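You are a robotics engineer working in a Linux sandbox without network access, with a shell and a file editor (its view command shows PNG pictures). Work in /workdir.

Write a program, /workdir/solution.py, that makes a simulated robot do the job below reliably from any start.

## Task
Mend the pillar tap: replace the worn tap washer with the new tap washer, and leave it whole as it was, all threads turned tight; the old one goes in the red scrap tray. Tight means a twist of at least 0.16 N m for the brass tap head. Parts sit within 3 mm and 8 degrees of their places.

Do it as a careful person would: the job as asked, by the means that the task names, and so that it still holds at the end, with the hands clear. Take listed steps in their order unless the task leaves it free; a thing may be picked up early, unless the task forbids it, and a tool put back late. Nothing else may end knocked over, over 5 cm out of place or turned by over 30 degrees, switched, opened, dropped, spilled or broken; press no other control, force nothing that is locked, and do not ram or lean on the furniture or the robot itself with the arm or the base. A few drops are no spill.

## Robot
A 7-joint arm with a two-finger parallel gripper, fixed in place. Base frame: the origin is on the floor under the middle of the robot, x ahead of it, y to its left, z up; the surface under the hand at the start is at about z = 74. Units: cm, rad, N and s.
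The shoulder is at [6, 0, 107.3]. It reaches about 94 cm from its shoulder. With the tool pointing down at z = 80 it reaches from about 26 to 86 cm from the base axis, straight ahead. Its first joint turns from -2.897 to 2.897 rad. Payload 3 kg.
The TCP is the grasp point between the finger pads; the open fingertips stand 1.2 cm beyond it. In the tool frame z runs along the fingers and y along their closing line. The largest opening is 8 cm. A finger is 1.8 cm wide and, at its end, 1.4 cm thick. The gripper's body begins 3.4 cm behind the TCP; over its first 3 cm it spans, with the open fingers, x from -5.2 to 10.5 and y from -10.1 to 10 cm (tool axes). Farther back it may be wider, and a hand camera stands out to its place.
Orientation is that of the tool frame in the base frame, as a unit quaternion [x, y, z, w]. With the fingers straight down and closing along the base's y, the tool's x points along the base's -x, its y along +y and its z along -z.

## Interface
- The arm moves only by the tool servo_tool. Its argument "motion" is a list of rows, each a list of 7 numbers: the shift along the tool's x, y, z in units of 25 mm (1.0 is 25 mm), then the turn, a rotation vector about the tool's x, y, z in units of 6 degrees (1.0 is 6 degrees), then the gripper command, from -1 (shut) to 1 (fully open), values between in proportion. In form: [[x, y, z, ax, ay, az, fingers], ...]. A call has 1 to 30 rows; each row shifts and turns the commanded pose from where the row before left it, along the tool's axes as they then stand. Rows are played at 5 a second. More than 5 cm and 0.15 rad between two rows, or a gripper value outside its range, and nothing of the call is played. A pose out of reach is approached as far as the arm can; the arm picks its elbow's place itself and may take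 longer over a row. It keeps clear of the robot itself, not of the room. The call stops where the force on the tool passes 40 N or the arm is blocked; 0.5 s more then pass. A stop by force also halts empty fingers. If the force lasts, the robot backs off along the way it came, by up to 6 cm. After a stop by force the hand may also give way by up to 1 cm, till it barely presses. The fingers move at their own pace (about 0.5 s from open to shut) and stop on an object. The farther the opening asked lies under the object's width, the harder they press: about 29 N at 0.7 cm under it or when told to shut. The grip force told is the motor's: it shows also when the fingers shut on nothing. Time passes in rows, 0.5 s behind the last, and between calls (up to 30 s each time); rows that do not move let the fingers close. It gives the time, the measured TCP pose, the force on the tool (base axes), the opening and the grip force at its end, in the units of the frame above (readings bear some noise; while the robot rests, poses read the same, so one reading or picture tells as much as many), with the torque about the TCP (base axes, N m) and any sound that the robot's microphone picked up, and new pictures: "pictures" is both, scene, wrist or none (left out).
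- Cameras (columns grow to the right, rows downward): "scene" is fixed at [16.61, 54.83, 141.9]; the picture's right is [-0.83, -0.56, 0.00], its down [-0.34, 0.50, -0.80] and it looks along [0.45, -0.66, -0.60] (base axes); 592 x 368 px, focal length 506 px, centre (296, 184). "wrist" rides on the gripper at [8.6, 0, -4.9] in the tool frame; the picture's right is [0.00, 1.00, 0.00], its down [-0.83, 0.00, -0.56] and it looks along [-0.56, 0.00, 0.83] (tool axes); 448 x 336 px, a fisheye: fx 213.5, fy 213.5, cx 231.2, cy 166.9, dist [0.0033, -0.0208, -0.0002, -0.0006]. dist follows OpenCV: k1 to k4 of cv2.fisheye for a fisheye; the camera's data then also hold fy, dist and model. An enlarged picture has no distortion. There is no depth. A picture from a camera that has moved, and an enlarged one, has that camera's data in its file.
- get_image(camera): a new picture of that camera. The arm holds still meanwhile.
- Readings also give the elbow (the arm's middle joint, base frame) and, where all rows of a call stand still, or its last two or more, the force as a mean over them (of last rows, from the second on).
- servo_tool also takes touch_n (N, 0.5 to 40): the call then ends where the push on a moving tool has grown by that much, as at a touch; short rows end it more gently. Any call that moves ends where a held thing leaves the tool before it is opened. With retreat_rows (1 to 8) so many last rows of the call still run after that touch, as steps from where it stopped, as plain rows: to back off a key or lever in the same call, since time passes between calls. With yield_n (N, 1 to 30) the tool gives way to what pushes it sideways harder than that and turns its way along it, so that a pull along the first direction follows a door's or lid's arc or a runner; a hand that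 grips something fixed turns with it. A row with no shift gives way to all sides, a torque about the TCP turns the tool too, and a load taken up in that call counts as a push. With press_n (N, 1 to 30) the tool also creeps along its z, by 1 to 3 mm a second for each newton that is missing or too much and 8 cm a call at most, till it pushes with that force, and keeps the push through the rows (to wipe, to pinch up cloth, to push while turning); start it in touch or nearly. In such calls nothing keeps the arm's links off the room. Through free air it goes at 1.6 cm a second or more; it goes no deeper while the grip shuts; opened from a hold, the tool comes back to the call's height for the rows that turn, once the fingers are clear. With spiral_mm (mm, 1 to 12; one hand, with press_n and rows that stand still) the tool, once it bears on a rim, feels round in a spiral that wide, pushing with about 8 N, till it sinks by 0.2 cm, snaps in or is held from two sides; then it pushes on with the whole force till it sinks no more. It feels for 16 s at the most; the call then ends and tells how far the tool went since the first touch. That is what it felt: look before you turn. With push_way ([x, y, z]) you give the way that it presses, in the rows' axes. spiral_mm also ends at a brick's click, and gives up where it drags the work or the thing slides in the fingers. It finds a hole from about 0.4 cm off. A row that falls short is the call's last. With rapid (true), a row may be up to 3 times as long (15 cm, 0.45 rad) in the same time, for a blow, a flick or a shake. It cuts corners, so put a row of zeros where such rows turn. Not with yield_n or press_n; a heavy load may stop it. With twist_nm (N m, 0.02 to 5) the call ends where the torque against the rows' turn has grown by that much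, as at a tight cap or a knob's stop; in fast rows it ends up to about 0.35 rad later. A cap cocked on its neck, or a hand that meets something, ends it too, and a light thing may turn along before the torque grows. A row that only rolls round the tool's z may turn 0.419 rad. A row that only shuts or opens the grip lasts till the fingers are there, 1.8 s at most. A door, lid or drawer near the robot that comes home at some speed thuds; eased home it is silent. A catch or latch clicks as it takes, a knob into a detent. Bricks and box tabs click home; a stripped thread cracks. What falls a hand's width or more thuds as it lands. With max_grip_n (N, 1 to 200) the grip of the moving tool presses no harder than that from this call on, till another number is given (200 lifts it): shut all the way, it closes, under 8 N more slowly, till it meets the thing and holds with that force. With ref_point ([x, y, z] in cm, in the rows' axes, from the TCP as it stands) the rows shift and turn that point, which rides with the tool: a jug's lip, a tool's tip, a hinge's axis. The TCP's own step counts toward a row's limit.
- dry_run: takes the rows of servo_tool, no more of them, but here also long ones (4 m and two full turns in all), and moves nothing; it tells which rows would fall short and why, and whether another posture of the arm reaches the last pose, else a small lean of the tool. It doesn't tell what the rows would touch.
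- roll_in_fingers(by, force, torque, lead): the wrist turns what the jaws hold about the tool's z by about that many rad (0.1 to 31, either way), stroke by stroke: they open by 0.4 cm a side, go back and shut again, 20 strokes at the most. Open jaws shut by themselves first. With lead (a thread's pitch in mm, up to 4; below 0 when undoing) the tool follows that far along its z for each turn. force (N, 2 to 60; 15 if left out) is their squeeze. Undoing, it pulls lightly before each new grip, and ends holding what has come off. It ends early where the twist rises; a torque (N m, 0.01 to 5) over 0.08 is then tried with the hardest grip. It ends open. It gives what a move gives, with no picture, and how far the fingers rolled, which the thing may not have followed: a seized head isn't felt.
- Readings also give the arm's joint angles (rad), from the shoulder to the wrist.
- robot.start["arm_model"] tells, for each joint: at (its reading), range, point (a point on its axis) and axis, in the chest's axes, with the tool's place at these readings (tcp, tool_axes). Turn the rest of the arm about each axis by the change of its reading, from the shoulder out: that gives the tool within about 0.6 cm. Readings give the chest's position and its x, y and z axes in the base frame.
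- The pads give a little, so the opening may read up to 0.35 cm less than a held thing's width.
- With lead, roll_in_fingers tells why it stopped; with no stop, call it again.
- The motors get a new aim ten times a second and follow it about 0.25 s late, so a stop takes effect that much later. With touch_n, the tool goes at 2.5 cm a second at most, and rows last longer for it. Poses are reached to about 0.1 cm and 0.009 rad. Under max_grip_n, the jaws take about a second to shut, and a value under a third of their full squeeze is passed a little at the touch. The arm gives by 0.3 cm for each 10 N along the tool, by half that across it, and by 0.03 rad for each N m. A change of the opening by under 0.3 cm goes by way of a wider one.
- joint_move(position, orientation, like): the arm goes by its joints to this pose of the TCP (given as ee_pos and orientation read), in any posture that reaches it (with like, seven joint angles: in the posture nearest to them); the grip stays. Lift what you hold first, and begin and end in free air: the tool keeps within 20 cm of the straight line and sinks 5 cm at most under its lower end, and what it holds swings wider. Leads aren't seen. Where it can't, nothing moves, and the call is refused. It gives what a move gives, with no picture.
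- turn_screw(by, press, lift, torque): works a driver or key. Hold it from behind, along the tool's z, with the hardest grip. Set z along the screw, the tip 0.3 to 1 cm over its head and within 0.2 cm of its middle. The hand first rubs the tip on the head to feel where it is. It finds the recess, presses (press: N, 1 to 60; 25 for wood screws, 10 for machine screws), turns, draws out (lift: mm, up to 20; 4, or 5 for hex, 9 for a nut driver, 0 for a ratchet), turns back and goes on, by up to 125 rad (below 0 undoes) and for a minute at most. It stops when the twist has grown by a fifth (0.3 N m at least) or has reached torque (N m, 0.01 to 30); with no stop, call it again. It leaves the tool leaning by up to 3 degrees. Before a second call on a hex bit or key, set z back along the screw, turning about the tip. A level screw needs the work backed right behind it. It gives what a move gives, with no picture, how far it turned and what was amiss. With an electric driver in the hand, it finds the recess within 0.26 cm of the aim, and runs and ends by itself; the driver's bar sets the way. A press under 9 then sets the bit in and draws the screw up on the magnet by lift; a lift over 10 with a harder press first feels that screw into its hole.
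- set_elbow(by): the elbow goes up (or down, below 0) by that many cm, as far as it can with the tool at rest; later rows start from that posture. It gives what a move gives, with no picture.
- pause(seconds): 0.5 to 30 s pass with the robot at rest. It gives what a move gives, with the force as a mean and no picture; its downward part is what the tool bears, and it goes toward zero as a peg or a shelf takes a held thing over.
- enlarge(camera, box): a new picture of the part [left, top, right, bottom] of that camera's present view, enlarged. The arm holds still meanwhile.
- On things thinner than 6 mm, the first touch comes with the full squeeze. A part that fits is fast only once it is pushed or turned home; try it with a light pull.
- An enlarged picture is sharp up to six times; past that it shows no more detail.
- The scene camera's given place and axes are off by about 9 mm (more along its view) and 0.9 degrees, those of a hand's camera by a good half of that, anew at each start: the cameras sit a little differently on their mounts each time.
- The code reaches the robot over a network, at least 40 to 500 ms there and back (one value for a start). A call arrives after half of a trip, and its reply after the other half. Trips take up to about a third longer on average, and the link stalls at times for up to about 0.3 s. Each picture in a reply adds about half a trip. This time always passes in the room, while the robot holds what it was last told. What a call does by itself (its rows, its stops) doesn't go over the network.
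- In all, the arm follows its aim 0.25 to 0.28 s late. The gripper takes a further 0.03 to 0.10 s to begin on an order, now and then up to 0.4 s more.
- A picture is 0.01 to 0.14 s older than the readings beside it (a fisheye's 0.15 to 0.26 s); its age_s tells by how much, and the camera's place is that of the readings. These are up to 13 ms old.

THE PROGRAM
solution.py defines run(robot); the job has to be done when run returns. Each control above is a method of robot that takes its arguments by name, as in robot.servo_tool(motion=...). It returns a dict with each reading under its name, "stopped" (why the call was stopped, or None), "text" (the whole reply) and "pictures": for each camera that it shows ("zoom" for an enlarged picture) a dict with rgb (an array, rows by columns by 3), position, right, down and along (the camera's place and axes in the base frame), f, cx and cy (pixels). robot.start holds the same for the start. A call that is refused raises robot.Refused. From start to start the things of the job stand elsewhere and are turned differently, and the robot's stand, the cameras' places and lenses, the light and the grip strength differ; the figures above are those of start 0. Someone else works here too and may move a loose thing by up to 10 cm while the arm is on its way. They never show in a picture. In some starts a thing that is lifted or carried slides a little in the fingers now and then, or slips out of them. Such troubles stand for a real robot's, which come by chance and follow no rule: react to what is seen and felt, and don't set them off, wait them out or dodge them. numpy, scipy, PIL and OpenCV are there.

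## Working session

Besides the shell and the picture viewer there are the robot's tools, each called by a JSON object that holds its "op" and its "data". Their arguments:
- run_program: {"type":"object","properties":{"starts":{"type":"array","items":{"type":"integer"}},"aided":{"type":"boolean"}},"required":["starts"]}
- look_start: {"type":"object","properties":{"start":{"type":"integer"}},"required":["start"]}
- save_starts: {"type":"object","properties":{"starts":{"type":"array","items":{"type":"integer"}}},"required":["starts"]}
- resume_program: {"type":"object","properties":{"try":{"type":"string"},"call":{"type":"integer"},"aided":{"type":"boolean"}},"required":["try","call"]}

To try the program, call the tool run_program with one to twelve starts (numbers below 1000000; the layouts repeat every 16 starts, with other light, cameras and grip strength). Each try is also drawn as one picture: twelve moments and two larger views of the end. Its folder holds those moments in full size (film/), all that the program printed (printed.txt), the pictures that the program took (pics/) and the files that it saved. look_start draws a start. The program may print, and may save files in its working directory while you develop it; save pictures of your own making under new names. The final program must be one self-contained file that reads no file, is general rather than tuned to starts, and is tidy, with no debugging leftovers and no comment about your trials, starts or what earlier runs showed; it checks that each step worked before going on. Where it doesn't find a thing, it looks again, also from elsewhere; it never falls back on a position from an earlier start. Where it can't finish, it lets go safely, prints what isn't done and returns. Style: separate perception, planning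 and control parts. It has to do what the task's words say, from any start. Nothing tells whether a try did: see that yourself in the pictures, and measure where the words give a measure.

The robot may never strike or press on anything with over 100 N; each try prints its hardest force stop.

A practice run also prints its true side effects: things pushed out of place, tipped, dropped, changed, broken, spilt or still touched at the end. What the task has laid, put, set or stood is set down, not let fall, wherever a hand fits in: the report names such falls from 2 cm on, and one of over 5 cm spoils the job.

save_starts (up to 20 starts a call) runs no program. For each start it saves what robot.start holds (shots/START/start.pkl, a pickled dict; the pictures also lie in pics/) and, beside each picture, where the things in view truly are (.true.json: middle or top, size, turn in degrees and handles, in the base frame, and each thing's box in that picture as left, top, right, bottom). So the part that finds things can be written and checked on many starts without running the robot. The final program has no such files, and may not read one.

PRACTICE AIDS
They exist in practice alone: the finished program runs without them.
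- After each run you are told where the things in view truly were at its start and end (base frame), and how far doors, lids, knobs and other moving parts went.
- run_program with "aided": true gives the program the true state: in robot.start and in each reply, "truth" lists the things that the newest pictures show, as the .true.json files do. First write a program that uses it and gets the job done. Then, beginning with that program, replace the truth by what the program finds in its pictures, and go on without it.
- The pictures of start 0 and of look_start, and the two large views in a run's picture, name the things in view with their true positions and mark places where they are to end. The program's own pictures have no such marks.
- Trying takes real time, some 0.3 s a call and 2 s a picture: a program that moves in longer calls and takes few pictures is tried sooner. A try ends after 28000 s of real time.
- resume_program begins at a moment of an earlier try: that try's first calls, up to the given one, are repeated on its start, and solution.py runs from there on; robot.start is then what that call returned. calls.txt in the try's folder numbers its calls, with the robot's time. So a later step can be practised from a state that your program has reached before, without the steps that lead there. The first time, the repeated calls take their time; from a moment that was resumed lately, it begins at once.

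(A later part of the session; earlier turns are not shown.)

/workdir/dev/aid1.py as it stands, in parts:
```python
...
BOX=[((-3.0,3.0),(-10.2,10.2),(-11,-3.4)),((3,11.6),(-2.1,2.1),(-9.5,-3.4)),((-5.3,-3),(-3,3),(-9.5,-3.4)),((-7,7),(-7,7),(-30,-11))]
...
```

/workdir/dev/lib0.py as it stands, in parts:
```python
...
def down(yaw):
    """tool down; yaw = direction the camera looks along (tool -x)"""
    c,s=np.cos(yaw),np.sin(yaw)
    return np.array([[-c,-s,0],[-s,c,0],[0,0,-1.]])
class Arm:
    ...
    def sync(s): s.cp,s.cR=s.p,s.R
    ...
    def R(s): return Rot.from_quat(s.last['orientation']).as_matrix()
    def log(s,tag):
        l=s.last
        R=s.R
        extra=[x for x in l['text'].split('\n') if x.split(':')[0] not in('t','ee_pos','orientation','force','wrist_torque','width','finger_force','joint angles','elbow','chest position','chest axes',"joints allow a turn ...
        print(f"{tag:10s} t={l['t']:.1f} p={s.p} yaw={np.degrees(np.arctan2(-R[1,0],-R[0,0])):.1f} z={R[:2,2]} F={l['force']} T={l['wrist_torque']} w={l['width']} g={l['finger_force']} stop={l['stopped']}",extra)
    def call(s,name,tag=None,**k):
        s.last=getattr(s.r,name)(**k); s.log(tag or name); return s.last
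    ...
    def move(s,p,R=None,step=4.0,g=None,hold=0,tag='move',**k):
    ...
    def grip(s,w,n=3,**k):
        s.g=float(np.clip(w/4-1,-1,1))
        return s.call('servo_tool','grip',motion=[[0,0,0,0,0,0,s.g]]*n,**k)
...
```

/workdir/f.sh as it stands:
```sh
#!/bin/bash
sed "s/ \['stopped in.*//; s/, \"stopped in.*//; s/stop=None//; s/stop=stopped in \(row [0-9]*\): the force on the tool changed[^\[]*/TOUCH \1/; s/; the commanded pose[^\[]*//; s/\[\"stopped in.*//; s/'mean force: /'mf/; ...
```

```bash
cd /workdir
grep -n "" runs/008_start0/calls.txt | sed -n 131,137p; cat > dev/head.py <<'EOF'
import builtins
LOG=open('log.txt','w')
def print(*a,**k): builtins.print(*a,file=LOG,flush=True)
def say(*a): builtins.print(*a); print(*a)
EOF
cat > dev/e9.py <<'EOF'
def tr(a,name):
    r=a.r.get_image(camera='wrist')
    for t in r['truth']:
        if t['name']==name: return t['centre'],t['tilt'],np.round(a.R.T@(np.array(t['centre'])-a.p),2)
def run(robot):
    a=Arm(robot); a.g=-1; a.cR=down(0)
    T=np.array([66.8,9.0,0]); name='new tap washer'
    a.grip(0,max_grip_n=200)
    def over(P):
        a.move(P+[0,0,.6],step=.5); a.move(P,step=.15)
        for i in range(3):
            e=P-a.p
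            if np.linalg.norm(e)<.07: break
            a.cp=P-e*.5; a.move(P)
    for mode in('touch','yield','spiral'):
        for off in ((0,0),(.1,0),(.2,0),(0,.2),(-.2,0),(-.3,0),(0,-.3)):
            if mode!='touch' and np.hypot(*off)<.15: continue
            P=T+[off[0],off[1],86.5]; over(P); p0=a.p-T; t0=a.last['t']
            if mode=='touch': a.move(P-[0,0,2.4],step=.1,touch_n=3)
            elif mode=='yield': a.call('servo_tool',motion=[[0,0,0,0,0,0,-1]]*25,press_n=4,yield_n=1); a.sync()
            else: a.call('servo_tool',motion=[[0,0,0,0,0,0,-1]]*10,press_n=5,spiral_mm=5); a.sync()
            say(mode,off,'from',p0[:2],'to',a.p-T,a.R[:2,2],a.last['force'],round(a.last['t']-t0,1),tr(a,name),(a.last['text'].split('\n')[-1] if mode=='spiral' else ''))
            a.move([*a.cp[:2],86.9],step=.4); a.cR=a.R
            a.move(a.cp,down(0))
EOF
cat dev/head.py dev/lib0.py dev/e9.py > solution.py
```

```text
131:131 211.6 s servo_tool
132:132 211.7 s enlarge
133:133 214.2 s servo_tool
134:134 215.4 s servo_tool
135:135 215.4 s enlarge
136:136 217.1 s servo_tool
137:137 219.1 s servo_tool
```

{"op": "resume_program", "data": {"try": "008_start0", "call": 135, "aided": true}}

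```text
start 0: the program ran to its end; ended at 413 s after 124 calls; force stops 0; side effects: spare tap washer is still touched; picture: runs/013_start0/film.png
truly, at the start (base frame, cm): new tap washer middle [49.8, 14.9, 75.7], turned 68.0 degrees; brass tap head middle [66.8, 9.0, 85.1], turned -90.0 degrees; cross handle middle [66.8, 9.0, 88.2], turned -90.0 degrees; scrap tray top [53.3, 2.9, 74.4], turned -118.0 degrees; red scrap tray middle [53.3, 2.9, 74.9], turned -118.0 degrees; red seal middle [56.8, -25.5, 74.6], turned -90.0 degrees; trap body middle [68.2, -24.5, 77.6], turned 0.0 degrees
truly, at the end (base frame, cm): new tap washer middle [66.8, 9.0, 85.5], turned 78.0 degrees; brass tap head middle [64.0, 22.8, 77.1], turned -29.0 degrees; cross handle middle [56.0, 24.0, 75.0], turned -90.0 degrees; worn tap washer middle [53.2, 2.8, 76.1], turned -90.0 degrees; scrap tray top [53.3, 2.9, 74.4], turned -118.0 degrees; red scrap tray middle [53.3, 2.9, 74.9], turned -118.0 degrees; tap leaflet middle [88.3, 1.8, 87.3], turned -78.0 degrees; trap body middle [68.2, -24.5, 77.6], turned 0.0 degrees; red seal middle [56.8, -25.5, 74.6], turned -90.0 degrees
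)) 
touch (-0.2, 0) from [-0.2   0.05] to [-0.13 -0.07 84.4 ] [-0.     0.006] [-0.2, -1.2, -0.5] 5.5 ([66.8, 9.0, 82.9], 1, array([-0.13,  0.06,  1.5 ])) 
touch (-0.3, 0) from [-0.28 -0.03] to [-0.25  0.01 85.7 ] [-0.002 -0.006] [1.4, 0.7, -0.5] 2.8 ([66.7, 9.0, 84.2], 0, array([-0.15, -0.  ,  1.5 ])) 
touch (0, -0.3) from [ 0.01 -0.24] to [ 0.05 -0.3  85.99] [ 0.006 -0.002] [-0.3, -0.3, 0.1] 1.9 ([67.0, 8.7, 84.5], 0, array([-0.14,  0.  ,  1.49])) 
yield (0.2, 0) from [ 0.16 -0.05] to [-0.01 -0.07 84.38] [-0.     0.006] [-0.4, 0.2, 2.8] 5.6 ([66.9, 9.0, 82.9], 0, array([-0.11,  0.06,  1.48])) 
yield (0, 0.2) from [-0.03  0.17] to [-0.05  0.13 84.38] [-0.004  0.002] [0.1, 0.1, 2.9] 5.6 ([66.9, 9.1, 82.9], 0, array([-0.16, -0.03,  1.48])) 
yield (-0.2, 0) from [-0.22 -0.07] to [-0.18 -0.06 84.39] [0.006 0.   ] [0.2, 0.6, 4.6] 5.6 ([66.7, 8.9, 82.9], 0, array([-0.07, -0.04,  1.49])) 
yield (-0.3, 0) from [-0.26 -0.03] to [-0.22  0.   84.38] [ 0.006 -0.004] [2.1, 0.4, 3.0] 5.6 ([66.7, 9.0, 82.9], 0, array([-0.11,  0.01,  1.48])) 
yield (0, -0.3) from [ 0.01 -0.27] to [-0.14 -0.11 85.62] [-0.004  0.004] [-0.4, 0.4, 1.1] 5.6 ([66.8, 8.9, 84.1], 1, array([-0.15,  0.  ,  1.52])) 
spiral (0.2, 0) from [ 0.21 -0.03] to [-0.08 -0.08 84.35] [-0.002  0.   ] [-0.4, -0.9, 0.4] 7.9 ([66.8, 8.9, 82.9], 0, array([-0.08, -0.02,  1.45])) stopped in row 10: it sank and bears again, or is held from two sides; the commanded pose is now the measured one
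spiral (0, 0.2) from [0.05 0.17] to [-0.03  0.15 84.35] [0.002 0.   ] [-0.9, 0.2, 0.0] 4.6 ([66.9, 9.1, 82.9], 0, array([-0.13, -0.05,  1.45])) stopped in row 10: it sank and bears again, or is held from two sides; the commanded pose is now the measured one
spiral (-0.2, 0) from [-0.18  0.01] to [-0.32  0.01 84.28] [ 0.006 -0.006] [0.0, -0.1, 0.0] 10.7 ([66.6, 9.0, 82.9], 2, array([-0.11, -0.  ,  1.38])) stopped in row 10: it sank and bears again, or is held from two sides; the commanded pose is now the measured one
spiral (-0.3, 0) from [-0.34 -0.04] to [-0.32  0.06 84.23] [ 0.008 -0.002] [-0.4, 0.1, 0.4] 9.6 ([66.7, 9.0, 82.9], 2, array([-0.21, -0.06,  1.33])) stopped in row 10: it sank and bears again, or is held from two sides; the commanded pose is now the measured one
spiral (0, -0.3) from [ 0.  -0.3] to [-0.2  -0.09 84.18] [-0.002  0.002] [0.0, 0.5, 0.5] 6.9 ([66.7, 8.9, 82.9], 0, array([-0.1 , -0.01,  1.28])) stopped in row 10: it sank and bears again, or is held from two sides; the commanded pose is now the measured one
```

```bash
cd /workdir; head -5 runs/013_start0/printed.txt | cut -c1-170; cat > dev/e10.py <<'EOF'
def tr(a,name):
    r=a.r.get_image(camera='wrist')
    for t in r['truth']:
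        if t['name']==name: return t['centre'],t['tilt'],t['yaw']
def run(robot):
    a=Arm(robot); a.g=-1; a.cR=down(0)
    T=np.array([66.8,9.0,0]); name='brass tap head'
    a.grip(0,max_grip_n=200)
    def over(P):
        a.move(P+[0,0,.6],step=.5); a.move(P,step=.15)
        for i in range(3):
            e=P-a.p
            if np.linalg.norm(e)<.07: break
            a.cp=P-e*.5; a.move(P)
    for mode in('touch','yield'):
        for off in ((0,0),(.1,0),(.2,0),(0,.2),(-.2,0),(-.3,0),(0,-.3)):
            P=T+[off[0],off[1],88.1]; over(P); p0=a.p-T; t0=a.last['t']
            if mode=='touch': a.move(P-[0,0,2.9],step=.1,touch_n=3)
            elif mode=='yield': a.call('servo_tool',motion=[[0,0,0,0,0,0,-1]]*25,press_n=4,yield_n=1); a.sync()
            say(mode,off,p0[:2],'to',a.p-T,a.last['force'],tr(a,name),a.last.get('heard',''))
            a.move([*a.cp[:2],88.5],step=.3,touch_n=10); a.cR=a.R
            if a.last['stopped']: say('stuck'); return
            a.move(a.cp,down(0))
EOF
cat dev/head.py dev/lib0.py dev/e10.py > solution.py
```

```text
touch (0, 0) from [0.05 0.03] to [ 0.05  0.02 85.5 ] [-0.002 -0.006] [-0.6, 0.4, -0.6] 2.9 ([66.9, 9.0, 84.0], 2, array([-0.05, -0.01,  1.5 ])) 
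touch (0.1, 0) from [0.1 0. ] to [ 0.07  0.02 85.77] [ 0.004 -0.002] [0.0, 0.1, 0.7] 2.5 ([67.0, 9.0, 84.3], 1, array([-0.12, -0.02,  1.47])) 
touch (0.2, 0) from [0.2  0.04] to [ 0.22  0.   85.9 ] [-0.     0.006] [0.5, 0.0, -0.5] 2.1 ([67.1, 9.0, 84.4], 1, array([-0.08, -0.01,  1.5 ])) 
touch (0, 0.2) from [-0.03  0.21] to [-0.03  0.22 85.8 ] [-0.002 -0.006] [-1.1, 0.1, 0.0] 2.9 ([66.9, 9.2, 84.3], 2, array([-0.13, -0.01,  1.5 ])) 
touch (-0.2, 0) from [-0.2   0.05] to [-0.13 -0.07 84.4 ] [-0.     0.006] [-0.2, -1.2, -0.5] 5.5 ([66.8, 9.0, 82.9], 1, array([-0.13,  0.06,  1.5 ])) 
```

{"op": "resume_program", "data": {"try": "008_start0", "call": 153, "aided": true}}

```text
start 0: the program ran to its end; ended at 255 s after 9 calls; force stops 1, the hardest at 40 N; side effects: spare tap head is still touched; picture: runs/014_start0/film.png
truly, at the start (base frame, cm): new tap washer middle [49.8, 14.9, 75.7], turned 68.0 degrees; brass tap head middle [66.8, 9.0, 85.1], turned -90.0 degrees; cross handle middle [66.8, 9.0, 88.2], turned -90.0 degrees; scrap tray top [53.3, 2.9, 74.4], turned -118.0 degrees; red scrap tray middle [53.3, 2.9, 74.9], turned -118.0 degrees; red seal middle [56.8, -25.5, 74.6], turned -90.0 degrees; trap body middle [68.2, -24.5, 77.6], turned 0.0 degrees
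truly, at the end (base frame, cm): brass tap head middle [66.8, 9.0, 85.7], turned -30.0 degrees; cross handle middle [56.0, 24.0, 75.0], turned -90.0 degrees; worn tap washer middle [53.2, 2.8, 76.1], turned -90.0 degrees; scrap tray top [53.3, 2.9, 74.4], turned -118.0 degrees; red scrap tray middle [53.3, 2.9, 74.9], turned -118.0 degrees; tap leaflet middle [88.3, 1.8, 87.3], turned -78.0 degrees; trap body middle [68.2, -24.5, 77.6], turned 0.0 degrees; red seal middle [56.8, -25.5, 74.6], turned -90.0 degrees
touch (0, 0) [0.01 0.09] to [ 0.03  0.04 85.56] [1.2, 0.6, -3.4] ([66.8, 9.0, 85.7], 0, -30.0) 
stuck
```

```bash
cd /workdir && ls && cat dev/lib0.py && cat dev/head.py
```

```text
dev
f.sh
mont.py
pics
runs
shots
show.sh
solution.py
start0
tmp
import numpy as np, pickle
from scipy.spatial.transform import Rotation as Rot
np.set_printoptions(precision=3,suppress=True,linewidth=200)
def down(yaw):
    """tool down; yaw = direction the camera looks along (tool -x)"""
    c,s=np.cos(yaw),np.sin(yaw)
    return np.array([[-c,-s,0],[-s,c,0],[0,0,-1.]])
class Arm:
    def __init__(s,robot):
        s.r=robot; s.last=robot.start; s.g=1.0; s.shots=[]; s.sync()
    def sync(s): s.cp,s.cR=s.p,s.R
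    @property
    def p(s): return np.array(s.last['ee_pos'])
    @property
    def R(s): return Rot.from_quat(s.last['orientation']).as_matrix()
    def log(s,tag):
        l=s.last
        R=s.R
        extra=[x for x in l['text'].split('\n') if x.split(':')[0] not in('t','ee_pos','orientation','force','wrist_torque','width','finger_force','joint angles','elbow','chest position','chest axes',"joints allow a turn about the tool's z of")]
        print(f"{tag:10s} t={l['t']:.1f} p={s.p} yaw={np.degrees(np.arctan2(-R[1,0],-R[0,0])):.1f} z={R[:2,2]} F={l['force']} T={l['wrist_torque']} w={l['width']} g={l['finger_force']} stop={l['stopped']}",extra)
    def call(s,name,tag=None,**k):
        s.last=getattr(s.r,name)(**k); s.log(tag or name); return s.last
    def rows(s,p,R,step=4.0,astep=0.13,g=None):
        g=s.g if g is None else g
        p0,R0=s.cp,s.cR
        rv=Rot.from_matrix(R0.T@R).as_rotvec()
        n=int(max(1,np.ceil(np.linalg.norm(p-p0)/step),np.ceil(np.linalg.norm(rv)/astep)))
        out=[];Rk=R0
        for k in range(n):
            d=Rk.T@(p-p0)/n
            out.append([*(d/2.5),*(rv/n/np.radians(6)),g])
            Rk=Rk@Rot.from_rotvec(rv/n).as_matrix()
        return [[float(x) for x in r] for r in out]
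    def move(s,p,R=None,step=4.0,g=None,hold=0,tag='move',**k):
        R=s.cR if R is None else R
        if g is not None: s.g=g
        rows=s.rows(np.array(p,float),R,step,k.pop('astep',0.13))+[[0,0,0,0,0,0,s.g]]*hold
        s.cp,s.cR=np.array(p,float),R
        while rows:
            s.call('servo_tool',tag,motion=rows[:30],**k); rows=rows[30:]
            if s.last['stopped']: s.sync(); break
        return s.last
    def grip(s,w,n=3,**k):
        s.g=float(np.clip(w/4-1,-1,1))
        return s.call('servo_tool','grip',motion=[[0,0,0,0,0,0,s.g]]*n,**k)
    def truth(s,name):
        for t in s.last.get('truth',[]):
            if t['name']==name: return t
    def keep(s,pic,tag):
        s.shots.append(dict(pic=pic,tag=tag,p=s.p,R=s.R,w=s.last['width']))
    def pic(s,cam='wrist',tag=''):
        r=s.r.get_image(camera=cam); s.keep(r['pictures'][cam],tag); 
        if 'truth' in r: print('   truth',[(t['name'],t.get('centre'),t.get('yaw'),t.get('tilt'),t.get('foot_top_z')) for t in r['truth'] if 'tap' in t['name'] or 'handle' in t['name']])
        return r['pictures'][cam]
    def wrist_px(s,P):
        w=s.r.start['pictures']['wrist'] if 'wrist' in s.r.start.get('pictures',{}) else dict(f=213.5,cx=231.2,cy=166.9,dist=[0.0033,-0.0208,-0.0002,-0.0006])
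        q=s.R.T@(np.array(P)-s.p)-np.array([8.6,0,-4.9])
        c=np.array([[0,1,0],[-.8278,0,-.561],[-.561,0,.8278]])@q
        r=np.hypot(c[0],c[1]); th=np.arctan2(r,c[2]); k=w['dist']
        td=th*(1+k[0]*th**2+k[1]*th**4+k[2]*th**6+k[3]*th**8)
        return np.array([w['cx'],w['cy']])+w['f']*td*c[:2]/max(r,1e-9), np.linalg.norm(c)
    def zoom(s,P,half,tag=''):
        uv,d=s.wrist_px(P); h=213.5*half/d
        box=[int(max(0,uv[0]-h)),int(max(0,uv[1]-h)),int(min(447,uv[0]+h)),int(min(335,uv[1]+h))]
        r=s.r.enlarge(camera='wrist',box=box); s.keep(r['pictures']['zoom'],tag); s.shots[-1]['box']=box
        return r['pictures']['zoom']
    def szoom(s,P,half,cam,tag=''):
        q=np.array(P)-cam['position']; z=q@cam['along']
        u=cam['cx']+cam['f']*(q@cam['right'])/z; v=cam['cy']+cam['f']*(q@cam['down'])/z; h=cam['f']*half/z
        r=s.r.enlarge(camera='scene',box=[int(max(0,u-h)),int(max(0,v-h)),int(min(592,u+h)),int(min(368,v+h))]); s.keep(r['pictures']['zoom'],tag)
    def save(s):
        pickle.dump(s.shots,open('shots.pkl','wb'))
SC0=dict(position=np.array([16.61,54.83,141.9]),right=np.array([-0.8278,-0.5611,0.0]),down=np.array([-0.3365,0.4964,-0.8002]),along=np.array([0.449,-0.6624,-0.5997]),f=505.5,cx=296.,cy=184.)
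import builtins
LOG=open('log.txt','w')
def print(*a,**k): builtins.print(*a,file=LOG,flush=True)
def say(*a): builtins.print(*a); print(*a)
```

```bash
cd /workdir && cat dev/aid1.py && cat dev/e10.py && cat show.sh f.sh mont.py && ls dev runs
```

```text
import itertools
BOX=[((-3.0,3.0),(-10.2,10.2),(-11,-3.4)),((3,11.6),(-2.1,2.1),(-9.5,-3.4)),((-5.3,-3),(-3,3),(-9.5,-3.4)),((-7,7),(-7,7),(-30,-11))]
def clearance(p,R,pts,w):
    q=(pts-p)@R; best=99
    for b in BOX+[((-.9,.9),(-w/2-2.6,w/2+2.6),(-3.4,1.2))]:
        b=np.array(b); d=np.linalg.norm(np.maximum(np.maximum(b[:,0]-q,q-b[:,1]),0),axis=1).min(); best=min(best,d)
    return best
def u(a): return np.array([np.cos(a),np.sin(a),0])
def Z(p,z): return np.array([p[0],p[1],z])
class Fail(Exception): pass
def run(robot):
    a=Arm(robot)
    try: job(a,robot)
    except Fail as e:
        print('FAIL',e); a.call('pause',seconds=2); look('scene'); look(); 
        a.move(Z(a.cp,96)); look()
    a.save()
def job(a,robot):
    global look
    K={}
    def upd(r,tag=''):
        for t in r.get('truth',[]):
            if 'centre' in t:
                o=K.get(t['name']); K[t['name']]=t
                if t['name'] in('new tap washer','worn tap washer','cross handle','brass tap head','red scrap tray') and (o is None or np.linalg.norm(np.array(o['centre'])-t['centre'])>.05 or o['tilt']!=t['tilt']):
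                    print('   TRUTH',tag,t['name'],t['centre'],t['yaw'],t['tilt'],'inhand',a.R.T@(np.array(t['centre'])-a.p))
            elif t['name']=='scrap tray': K['tray']=t
    def look(cam='wrist',tag=''):
        r=robot.get_image(camera=cam); a.keep(r['pictures'][cam],tag); a.shots[-1]['truth']=r['truth']; upd(r,tag)
    def zoom(P,h,tag):
        a.zoom(P,h,tag); a.shots[-1]['K']=dict(K)
    upd(robot.start)
    for c in('scene','wrist'): a.keep(robot.start['pictures'][c],'start')
    C=lambda n:np.array(K[n]['centre'])
    def mv(p,R=None,**k):
        a.move(p,R,**k)
        if a.last['stopped'] and not k.get('touch_n') and not k.get('twist_nm'): raise Fail(a.last['stopped'])
    def settle(p,R=None,tol=0.07):
        mv(p,R,step=.5)
        for i in range(3):
            e=p-a.p
            if np.linalg.norm(e)<tol: break
            a.cp=p-e*0.8; mv(p,tag='fix')
    def held(w):
        if abs(a.last['width']-w)>.25: raise Fail('not held')
    T=C('brass tap head'); f=np.radians(K['brass tap head']['yaw']+90); rad=np.arctan2(T[1],T[0])
    mv(Z(T-6*u(rad),106),down(rad)); look(tag='survey'); 
    for dy,z,off in((0,97,0),(1.0,93,0),(-1.0,93,0),(0,92,0)):
        mv(Z(T,z),down(rad+dy),hold=1); zoom(Z(T,87.5),4.5,'cap')
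        if dy: look(tag='survey')
    L=C('tap leaflet'); lf=np.radians(K['tap leaflet']['yaw']+90)
    pts=[Z(L,74)+u(lf)*(-8+14.5*s)+u(lf+np.pi/2)*t+[0,0,26.5*s] for s in np.linspace(0,1,16) for t in np.linspace(-21,21,22)]
    pts+=[Z(T,z)+2*u(t) for z in np.arange(75,85) for t in np.linspace(0,6.3,10)]
    pts+=[Z(T,z)+u(f-np.pi/2)*s+u(f)*t for z in(80,82,83.7) for s in np.arange(2,10) for t in(-1,1)]
    pts+=[Z(T,75.8)+u(f-np.pi/2)*s+u(f)*t for s in np.arange(-4.5,9.6) for t in np.arange(-4,4.1)]
    pts=np.array(pts); S=np.array(K['tray']['top']); W=C('new tap washer')
    spots=[]
    for k in range(2):
        best=None
        for r in np.arange(13,30,2.):
            for t in np.radians(np.arange(100,261,10)):
                P=T+r*u(f+t)
                if np.linalg.norm((P-S)[:2])<13 or np.linalg.norm((P-W)[:2])<12 or any(np.linalg.norm((P-q)[:2])<12 for q in spots) or np.hypot(*P[:2])>80 or (P-T)@u(f+np.pi/2)<-14: continue
                if min(clearance(Z(P,75.5),down(y),pts,5) for y in(f,f+.785))<2: continue
                if best is None or r<best[0]: best=(r,P)
        spots.append(best[1])
    PH,PK=spots
    def set_down(P,z,w):
        mv(Z(P,z+1.5)); held(w); mv(Z(P,z-.8),step=.15,touch_n=2.5,tag='set'); held(w)
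    def carry(P,R,w,name):
        z=a.cp[2]; held(w); look(tag='carry'); zoom(a.p+[0,0,-.5],3.6,'hand '+name); mv(Z(P,z),R,step=2.5); held(w); look(tag='carry')
    def approach(name,R,z,w):
        for i in range(3):
            P=C(name); mv(Z(P,92),R,g=w/4-1); mv(Z(P,z+5)); look(tag='appr')
            if np.linalg.norm((C(name)-P)[:2])<.3: break
        zoom(Z(P,z-1),4,'table '+name)
        settle(Z(P,z+1.5)); mv(Z(P,z),step=.5); look(tag='appr2')
        if np.linalg.norm((C(name)-P)[:2])>.5: raise Fail('moved late')
    # handle
    mv(Z(T,92),down(f+np.pi/4),g=.25); settle(Z(T,90.5)); mv(Z(T,88.8),step=.5); a.grip(0,n=3,max_grip_n=60); held(3)
    mv(Z(T,90.3),step=.25,tag='pull'); mv(Z(T,92.5),step=1); carry(PH,None,3,'handle'); set_down(PH,75.55,3); a.grip(5,n=1); mv(Z(PH,92))
    # head
    mv(Z(T,93),down(f+.6)); zoom(Z(T,86),3.5,'hex'); mv(Z(T,92),down(f-np.pi/3)); zoom(Z(T,86),3.5,'hex'); settle(Z(T,87)); mv(Z(T,85.15),step=.5)
    for k in range(6):
        z=85.15+.09*k
        if k: a.grip(4.6,n=1); mv(Z(T,z),down(f+np.pi/6),astep=.4); mv(Z(T,z),down(f-np.pi/3),astep=.4); settle(Z(T,z))
        a.grip(0,n=2); held(3)
        mv(Z(T,z+.045),down(f+np.pi/6),astep=.2,tag='undo'); mv(Z(T,z+.09),down(f+2*np.pi/3+(.3 if k==5 else 0)),astep=.2,tag='undo')
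    mv(a.cp+[0,0,.3],step=.1,hold=3,tag='pull')
    mv(Z(T,89.5),step=.6,hold=2); mv(a.cp,down(f),astep=.2); carry(PK,None,3,'head'); set_down(PK,77.05,3); a.grip(5,n=1); mv(Z(PK,84),step=2); mv(Z(PK,90))
    # worn washer
    mv(Z(T,89),down(f),g=-.4); look(); zoom(Z(T,83.5),3,'worn'); settle(Z(T,86.5)); mv(Z(T,84.5),step=.5); a.grip(0,n=3,max_grip_n=20); held(.8)
    mv(Z(T,88),step=.6); look('scene'); S=np.array(K['tray']['top'])
    def best_yaw(P,z,w):
        pk=np.array([Z(PK,zz)+1.5*u(t) for zz in(76,78,80.2) for t in range(6)])
        r=np.arctan2(P[1],P[0])
        return max(r+np.radians(np.arange(-90,121,10)),key=lambda y:min(clearance(Z(P,z),down(y),np.r_[pts,pk],w),3)-.2*abs(y-r))
    carry(S,down(best_yaw(S,77.7,2.4)),.8,'worn'); zoom(S,8,'tray'); S=np.array(K['tray']['top']); mv(Z(S,88)); set_down(S,77.7,.8); a.grip(2.4,n=1); mv(Z(S,90),step=2); look(); zoom(S,8,'tray2')
    # new washer
    W=C('new tap washer'); approach('new tap washer',down(best_yaw(W,77.3,2.4)),77.3,2.4); a.grip(0,n=3); held(.8); mv(Z(a.cp,88),step=2)
    carry(T,down(f),.8,'new'); settle(Z(T,86.9)); zoom(a.p+[0,0,-1.5],3.5,'over'); mv(Z(T,83.8),step=.12,touch_n=3,tag='insert'); a.grip(2.4,n=1); mv(Z(T,90),step=1); look(); zoom(Z(T,83.5),3,'seated')
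    if abs(C('new tap washer')[2]-82.9)>.15: raise Fail('washer not seated')
    # head
    y=np.radians(K['brass tap head']['yaw']+90); y=(y-f+np.pi/6)%(np.pi/3)-np.pi/6+f
    approach('brass tap head',down(y),77.1,5); a.grip(0,n=3,max_grip_n=60); held(3); mv(Z(a.cp,89.5),step=2); carry(T,down(f),3,'head')
    y0=f+2*np.pi/3+np.radians(ODD)
    mv(a.cp,down(y0),astep=.2); settle(Z(T,88.2)); mv(Z(T,85),step=.12,touch_n=4,tag='head'); look()
    z=a.p[2]; done=False
    for k in range(8):
        if k: a.grip(4.6,n=1); mv(Z(T,z),down(y0-np.pi/2),astep=.4); mv(Z(T,z),down(y0),astep=.4); settle(Z(T,z)); a.grip(0,n=2)
        for j in(1,2):
            z-=.045+(.08 if k==0 and j==1 else 0)
            mv(Z(T,z),down(y0-j*np.pi/2),astep=.15,twist_nm=.1,tag='screw')
            if a.last['stopped']: done=True; break
        if done: break
    look(); y=np.arctan2(-a.R[1,0],-a.R[0,0])
    for k in range(25):
        y-=np.radians(1.5); mv(a.cp,down(y),tag='tight')
        if a.last['wrist_torque'][2]>.4: break
    a.grip(5,n=1); look(); print('HEAD',K['brass tap head']); mv(Z(T,92),step=1.5)
    y=np.radians(K['cross handle']['yaw']+135); y=(y-f)%(np.pi/2)+f
    approach('cross handle',down(y),75.6,5); a.grip(0,n=3); held(3); mv(Z(a.cp,91.5),step=2); carry(T,down(f+np.pi/4),3,'handle'); settle(Z(T,90.2))
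    mv(Z(T,88.2),step=.1,touch_n=10,tag='push'); a.grip(5,n=1); mv(Z(T,96),step=1.5); look(); zoom(Z(T,87.5),4.5,'end'); print('DONE')
ODD=0
def tr(a,name):
    r=a.r.get_image(camera='wrist')
    for t in r['truth']:
        if t['name']==name: return t['centre'],t['tilt'],t['yaw']
def run(robot):
    a=Arm(robot); a.g=-1; a.cR=down(0)
    T=np.array([66.8,9.0,0]); name='brass tap head'
    a.grip(0,max_grip_n=200)
    def over(P):
        a.move(P+[0,0,.6],step=.5); a.move(P,step=.15)
        for i in range(3):
            e=P-a.p
            if np.linalg.norm(e)<.07: break
            a.cp=P-e*.5; a.move(P)
    for mode in('touch','yield'):
        for off in ((0,0),(.1,0),(.2,0),(0,.2),(-.2,0),(-.3,0),(0,-.3)):
            P=T+[off[0],off[1],88.1]; over(P); p0=a.p-T; t0=a.last['t']
            if mode=='touch': a.move(P-[0,0,2.9],step=.1,touch_n=3)
            elif mode=='yield': a.call('servo_tool',motion=[[0,0,0,0,0,0,-1]]*25,press_n=4,yield_n=1); a.sync()
            say(mode,off,p0[:2],'to',a.p-T,a.last['force'],tr(a,name),a.last.get('heard',''))
            a.move([*a.cp[:2],88.5],step=.3,touch_n=10); a.cR=a.R
            if a.last['stopped']: say('stuck'); return
            a.move(a.cp,down(0))
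#!/bin/bash
R=${1:-$(ls -d runs/* | tail -1)}
echo $R; cat $R/printed.txt | sed "s/stop=None//; s/, ('tap leaflet.*//; s/stop=stopped in \(row [0-9]*\): the force on the tool changed[^\[]*\[[^]]*\]/TOUCH \1/; s/'mean force: /'mf/" | cut -c1-${2:-300}
#!/bin/bash
sed "s/ \['stopped in.*//; s/, \"stopped in.*//; s/stop=None//; s/stop=stopped in \(row [0-9]*\): the force on the tool changed[^\[]*/TOUCH \1/; s/; the commanded pose[^\[]*//; s/\[\"stopped in.*//; s/'mean force: /'mf/; s/ t=[0-9.]*//; s/   */ /g" | cut -c1-${1:-170}
import sys
from PIL import Image, ImageDraw
def mont(files,out,cols=3,w=None,label=True):
    ims=[Image.open(f).convert('RGB') for f in files]
    if w: ims=[i.resize((w,int(i.height*w/i.width)),Image.LANCZOS) for i in ims]
    W=max(i.width for i in ims);H=max(i.height for i in ims)
    rows=(len(ims)+cols-1)//cols
    M=Image.new('RGB',(W*cols,H*rows))
    for k,i in enumerate(ims):
        if label:
            d=ImageDraw.Draw(i); d.text((3,3),'/'.join(files[k].split('/')[-3:]).replace('/pics',''),fill=(255,255,0))
        M.paste(i,((k%cols)*W,(k//cols)*H))
    M.save(out)
if __name__=='__main__':
    mont(sys.argv[4:],sys.argv[1],int(sys.argv[2]),int(sys.argv[3]) or None)
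dev:
aid1.py
e1.py
e10.py
e2.py
e3.py
e4.py
e5.py
e6.py
e7.py
e8.py
e9.py
head.py
lib0.py

runs:
002_start0
003_start0
004_start0
005_start0
006_start0
007_start0
008_start0
009_start0
010_start0
011_start5
011_start6
012_start1
012_start10
012_start11
012_start12
012_start13
012_start14
012_start2
012_start3
012_start4
012_start7
012_start8
012_start9
013_start0
014_start0
```

View /workdir/start0/pics/000_scene.png

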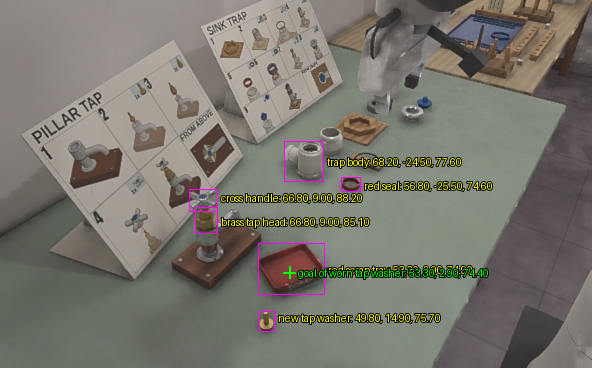

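View /workdir/start0/pics/000_wrist.png

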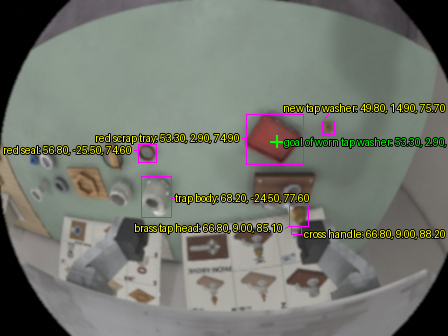

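```bash
cd /workdir && python mont.py tmp/w16.png 4 0 $(for i in $(seq 0 15); do ls shots/$i/pics/*wrist.png; done) && python mont.py tmp/s16.png 4 480 $(for i in $(seq 0 15); do ls shots/$i/pics/*scene.png; done); ls shots/0 shots/0/pics; python - <<'E'
import pickle
s=pickle.load(open('shots/0/start.pkl','rb'))
for k,v in s.items():
    if k=='pictures':
        for c,p in v.items(): print(c,{a:(b if a!='rgb' else b.shape) for a,b in p.items()})
    else: print(k,str(v)[:900])
s=pickle.load(open('runs/012_start7/shots.pkl','rb'))
print([(i,x['tag'],x['pic']['rgb'].shape[:2]) for i,x in enumerate(s)])
E
```

```text
shots/0:
pics
start.pkl

shots/0/pics:
000_scene.json
000_scene.png
000_scene.true.json
000_wrist.json
000_wrist.png
000_wrist.true.json
stopped None
text t: 0.0
ee_pos: [41.45, -6.66, 109.14]
orientation: [0.0, 1.0, 0.0, 0.0]
force: [0.0, -0.5, -1.1]
wrist_torque: [-0.02, 0.0, 0.0]
width: 7.99
finger_force: 0.0
joint angles: [-0.168, -0.604, -0.016, 2.595, -0.01, 1.15, -0.178]
elbow: [-5.28, 1.81, 138.04]
chest position: [0.02, 0.02, 107.31]
chest axes: [[1.0, 0.0004, 0.0], [-0.0004, 1.0, 0.0], [0.0, 0.0, 1.0]]
t 0.0
ee_pos [41.45, -6.66, 109.14]
orientation [0.0, 1.0, 0.0, 0.0]
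force [0.0, -0.5, -1.1]
wrist_torque [-0.02, 0.0, 0.0]
width 7.99
finger_force 0.0
joint angles [-0.168, -0.604, -0.016, 2.595, -0.01, 1.15, -0.178]
elbow [-5.28, 1.81, 138.04]
chest position [0.02, 0.02, 107.31]
chest axes [[1.0, 0.0004, 0.0], [-0.0004, 1.0, 0.0], [0.0, 0.0, 1.0]]
scene {'position': array([ 16.61,  54.83, 141.9 ]), 'right': array([-0.8278, -0.5611,  0.    ]), 'down': array([-0.3365,  0.4964, -0.8002]), 'along': array([ 0.449 , -0.6624, -0.5997]), 'f': 505.5, 'cx': 296.0, 'cy': 184.0, 'age_s': 0.029, 'rgb': (368, 592, 3)}
wrist {'position': array([ 32.84,  -6.62, 114.09]), 'right': array([-0.0017,  1.    ,  0.    ]), 'down': array([0.8278, 0.0014, 0.561 ]), 'along': array([ 0.561 ,  0.001 , -0.8278]), 'f': 213.5, 'cx': 231.2, 'cy': 166.9, 'fy': 213.5, 'dist': array([ 0.0033, -0.0208, -0.0002, -0.0006]), 'model': 'fisheye', 'age_s': 0.171, 'rgb': (336, 448, 3)}
arm_model {'at': [-0.16825, -0.60336, -0.01641, 2.59513, -0.01012, 1.15017, -0.17785], 'range': [[-2.86234, 2.86234], [-1.72788, 1.72788], [-2.86234, 2.86234], [0.10472, 3.03687], [-2.86234, 2.86234], [-0.57596, 3.12414], [-3.64774, 2.07694]], 'point': [[6.0, 0.0, 0.0], [6.0, 0.0, 0.0], [-11.68, 3.0, 26.02], [-5.01, 1.73, 30.7], [32.8, -5.14, 22.54], [32.8, -5.14, 22.54], [41.45, -6.69, 11.84]], 'axis': [[0.0, 0.0, 1.0], [0.1675, 0.9859, 0.0], [-0.5595, 0.095, 0.8234], [0.1807, 0.9835, 0.0093], [0.8984, -0.1612, -0.4085], [0.1766, 0.9843, 0.0], [-0.0002, 0.0001, -1.0]], 'slides': [False, False, False, False, False, False, False], 'tcp': [41.45, -6.69, 1.84], 'tool_axes': [[-1.0, -0.0002, 0.0002], [-0.0002, 1.0, 0.0001], [-0.0002, 0.0001, -1.0]]}
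[(0, 'start', (368, 592)), (1, 'start', (336, 448)), (2, 'survey', (336, 448)), (3, 'cap', (448, 448)), (4, 'cap', (448, 448)), (5, 'survey', (336, 448)), (6, 'cap', (448, 448)), (7, 'survey', (336, 448)), (8, 'cap', (448, 448)), (9, 'carry', (336, 448)), (10, 'hand handle', (448, 448)), (11, 'carry', (336, 448)), (12, 'hex', (448, 448)), (13, 'hex', (448, 448)), (14, 'carry', (336, 448)), (15, 'hand head', (448, 448)), (16, 'carry', (336, 448)), (17, '', (336, 448)), (18, 'worn', (448, 448)), (19, '', (368, 592)), (20, 'carry', (336, 448)), (21, 'hand worn', (448, 448)), (22, 'carry', (336, 448)), (23, 'tray', (448, 448)), (24, '', (336, 448)), (25, 'tray2', (448, 448)), (26, 'appr', (336, 448)), (27, 'table new tap washer', (448, 448)), (28, 'appr2', (336, 448)), (29, 'carry', (336, 448)), (30, 'hand new', (448, 448)), (31, 'carry', (336, 448)), (32, 'over', (448, 448)), (33, '', (336, 448)), (34, 'seated', (448, 448)), (35, 'appr', (336, 448)), (36, 'table brass tap head', (448, 448)), (37, 'appr2', (336, 448)), (38, 'carry', (336, 448)), (39, 'hand head', (448, 448)), (40, 'carry', (336, 448)), (41, '', (336, 448)), (42, '', (336, 448)), (43, '', (336, 448)), (44, 'appr', (336, 448)), (45, 'table cross handle', (448, 448)), (46, 'appr2', (336, 448)), (47, 'carry', (336, 448)), (48, 'hand handle', (448, 448)), (49, 'carry', (336, 448)), (50, '', (336, 448)), (51, 'end', (448, 448))]
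```

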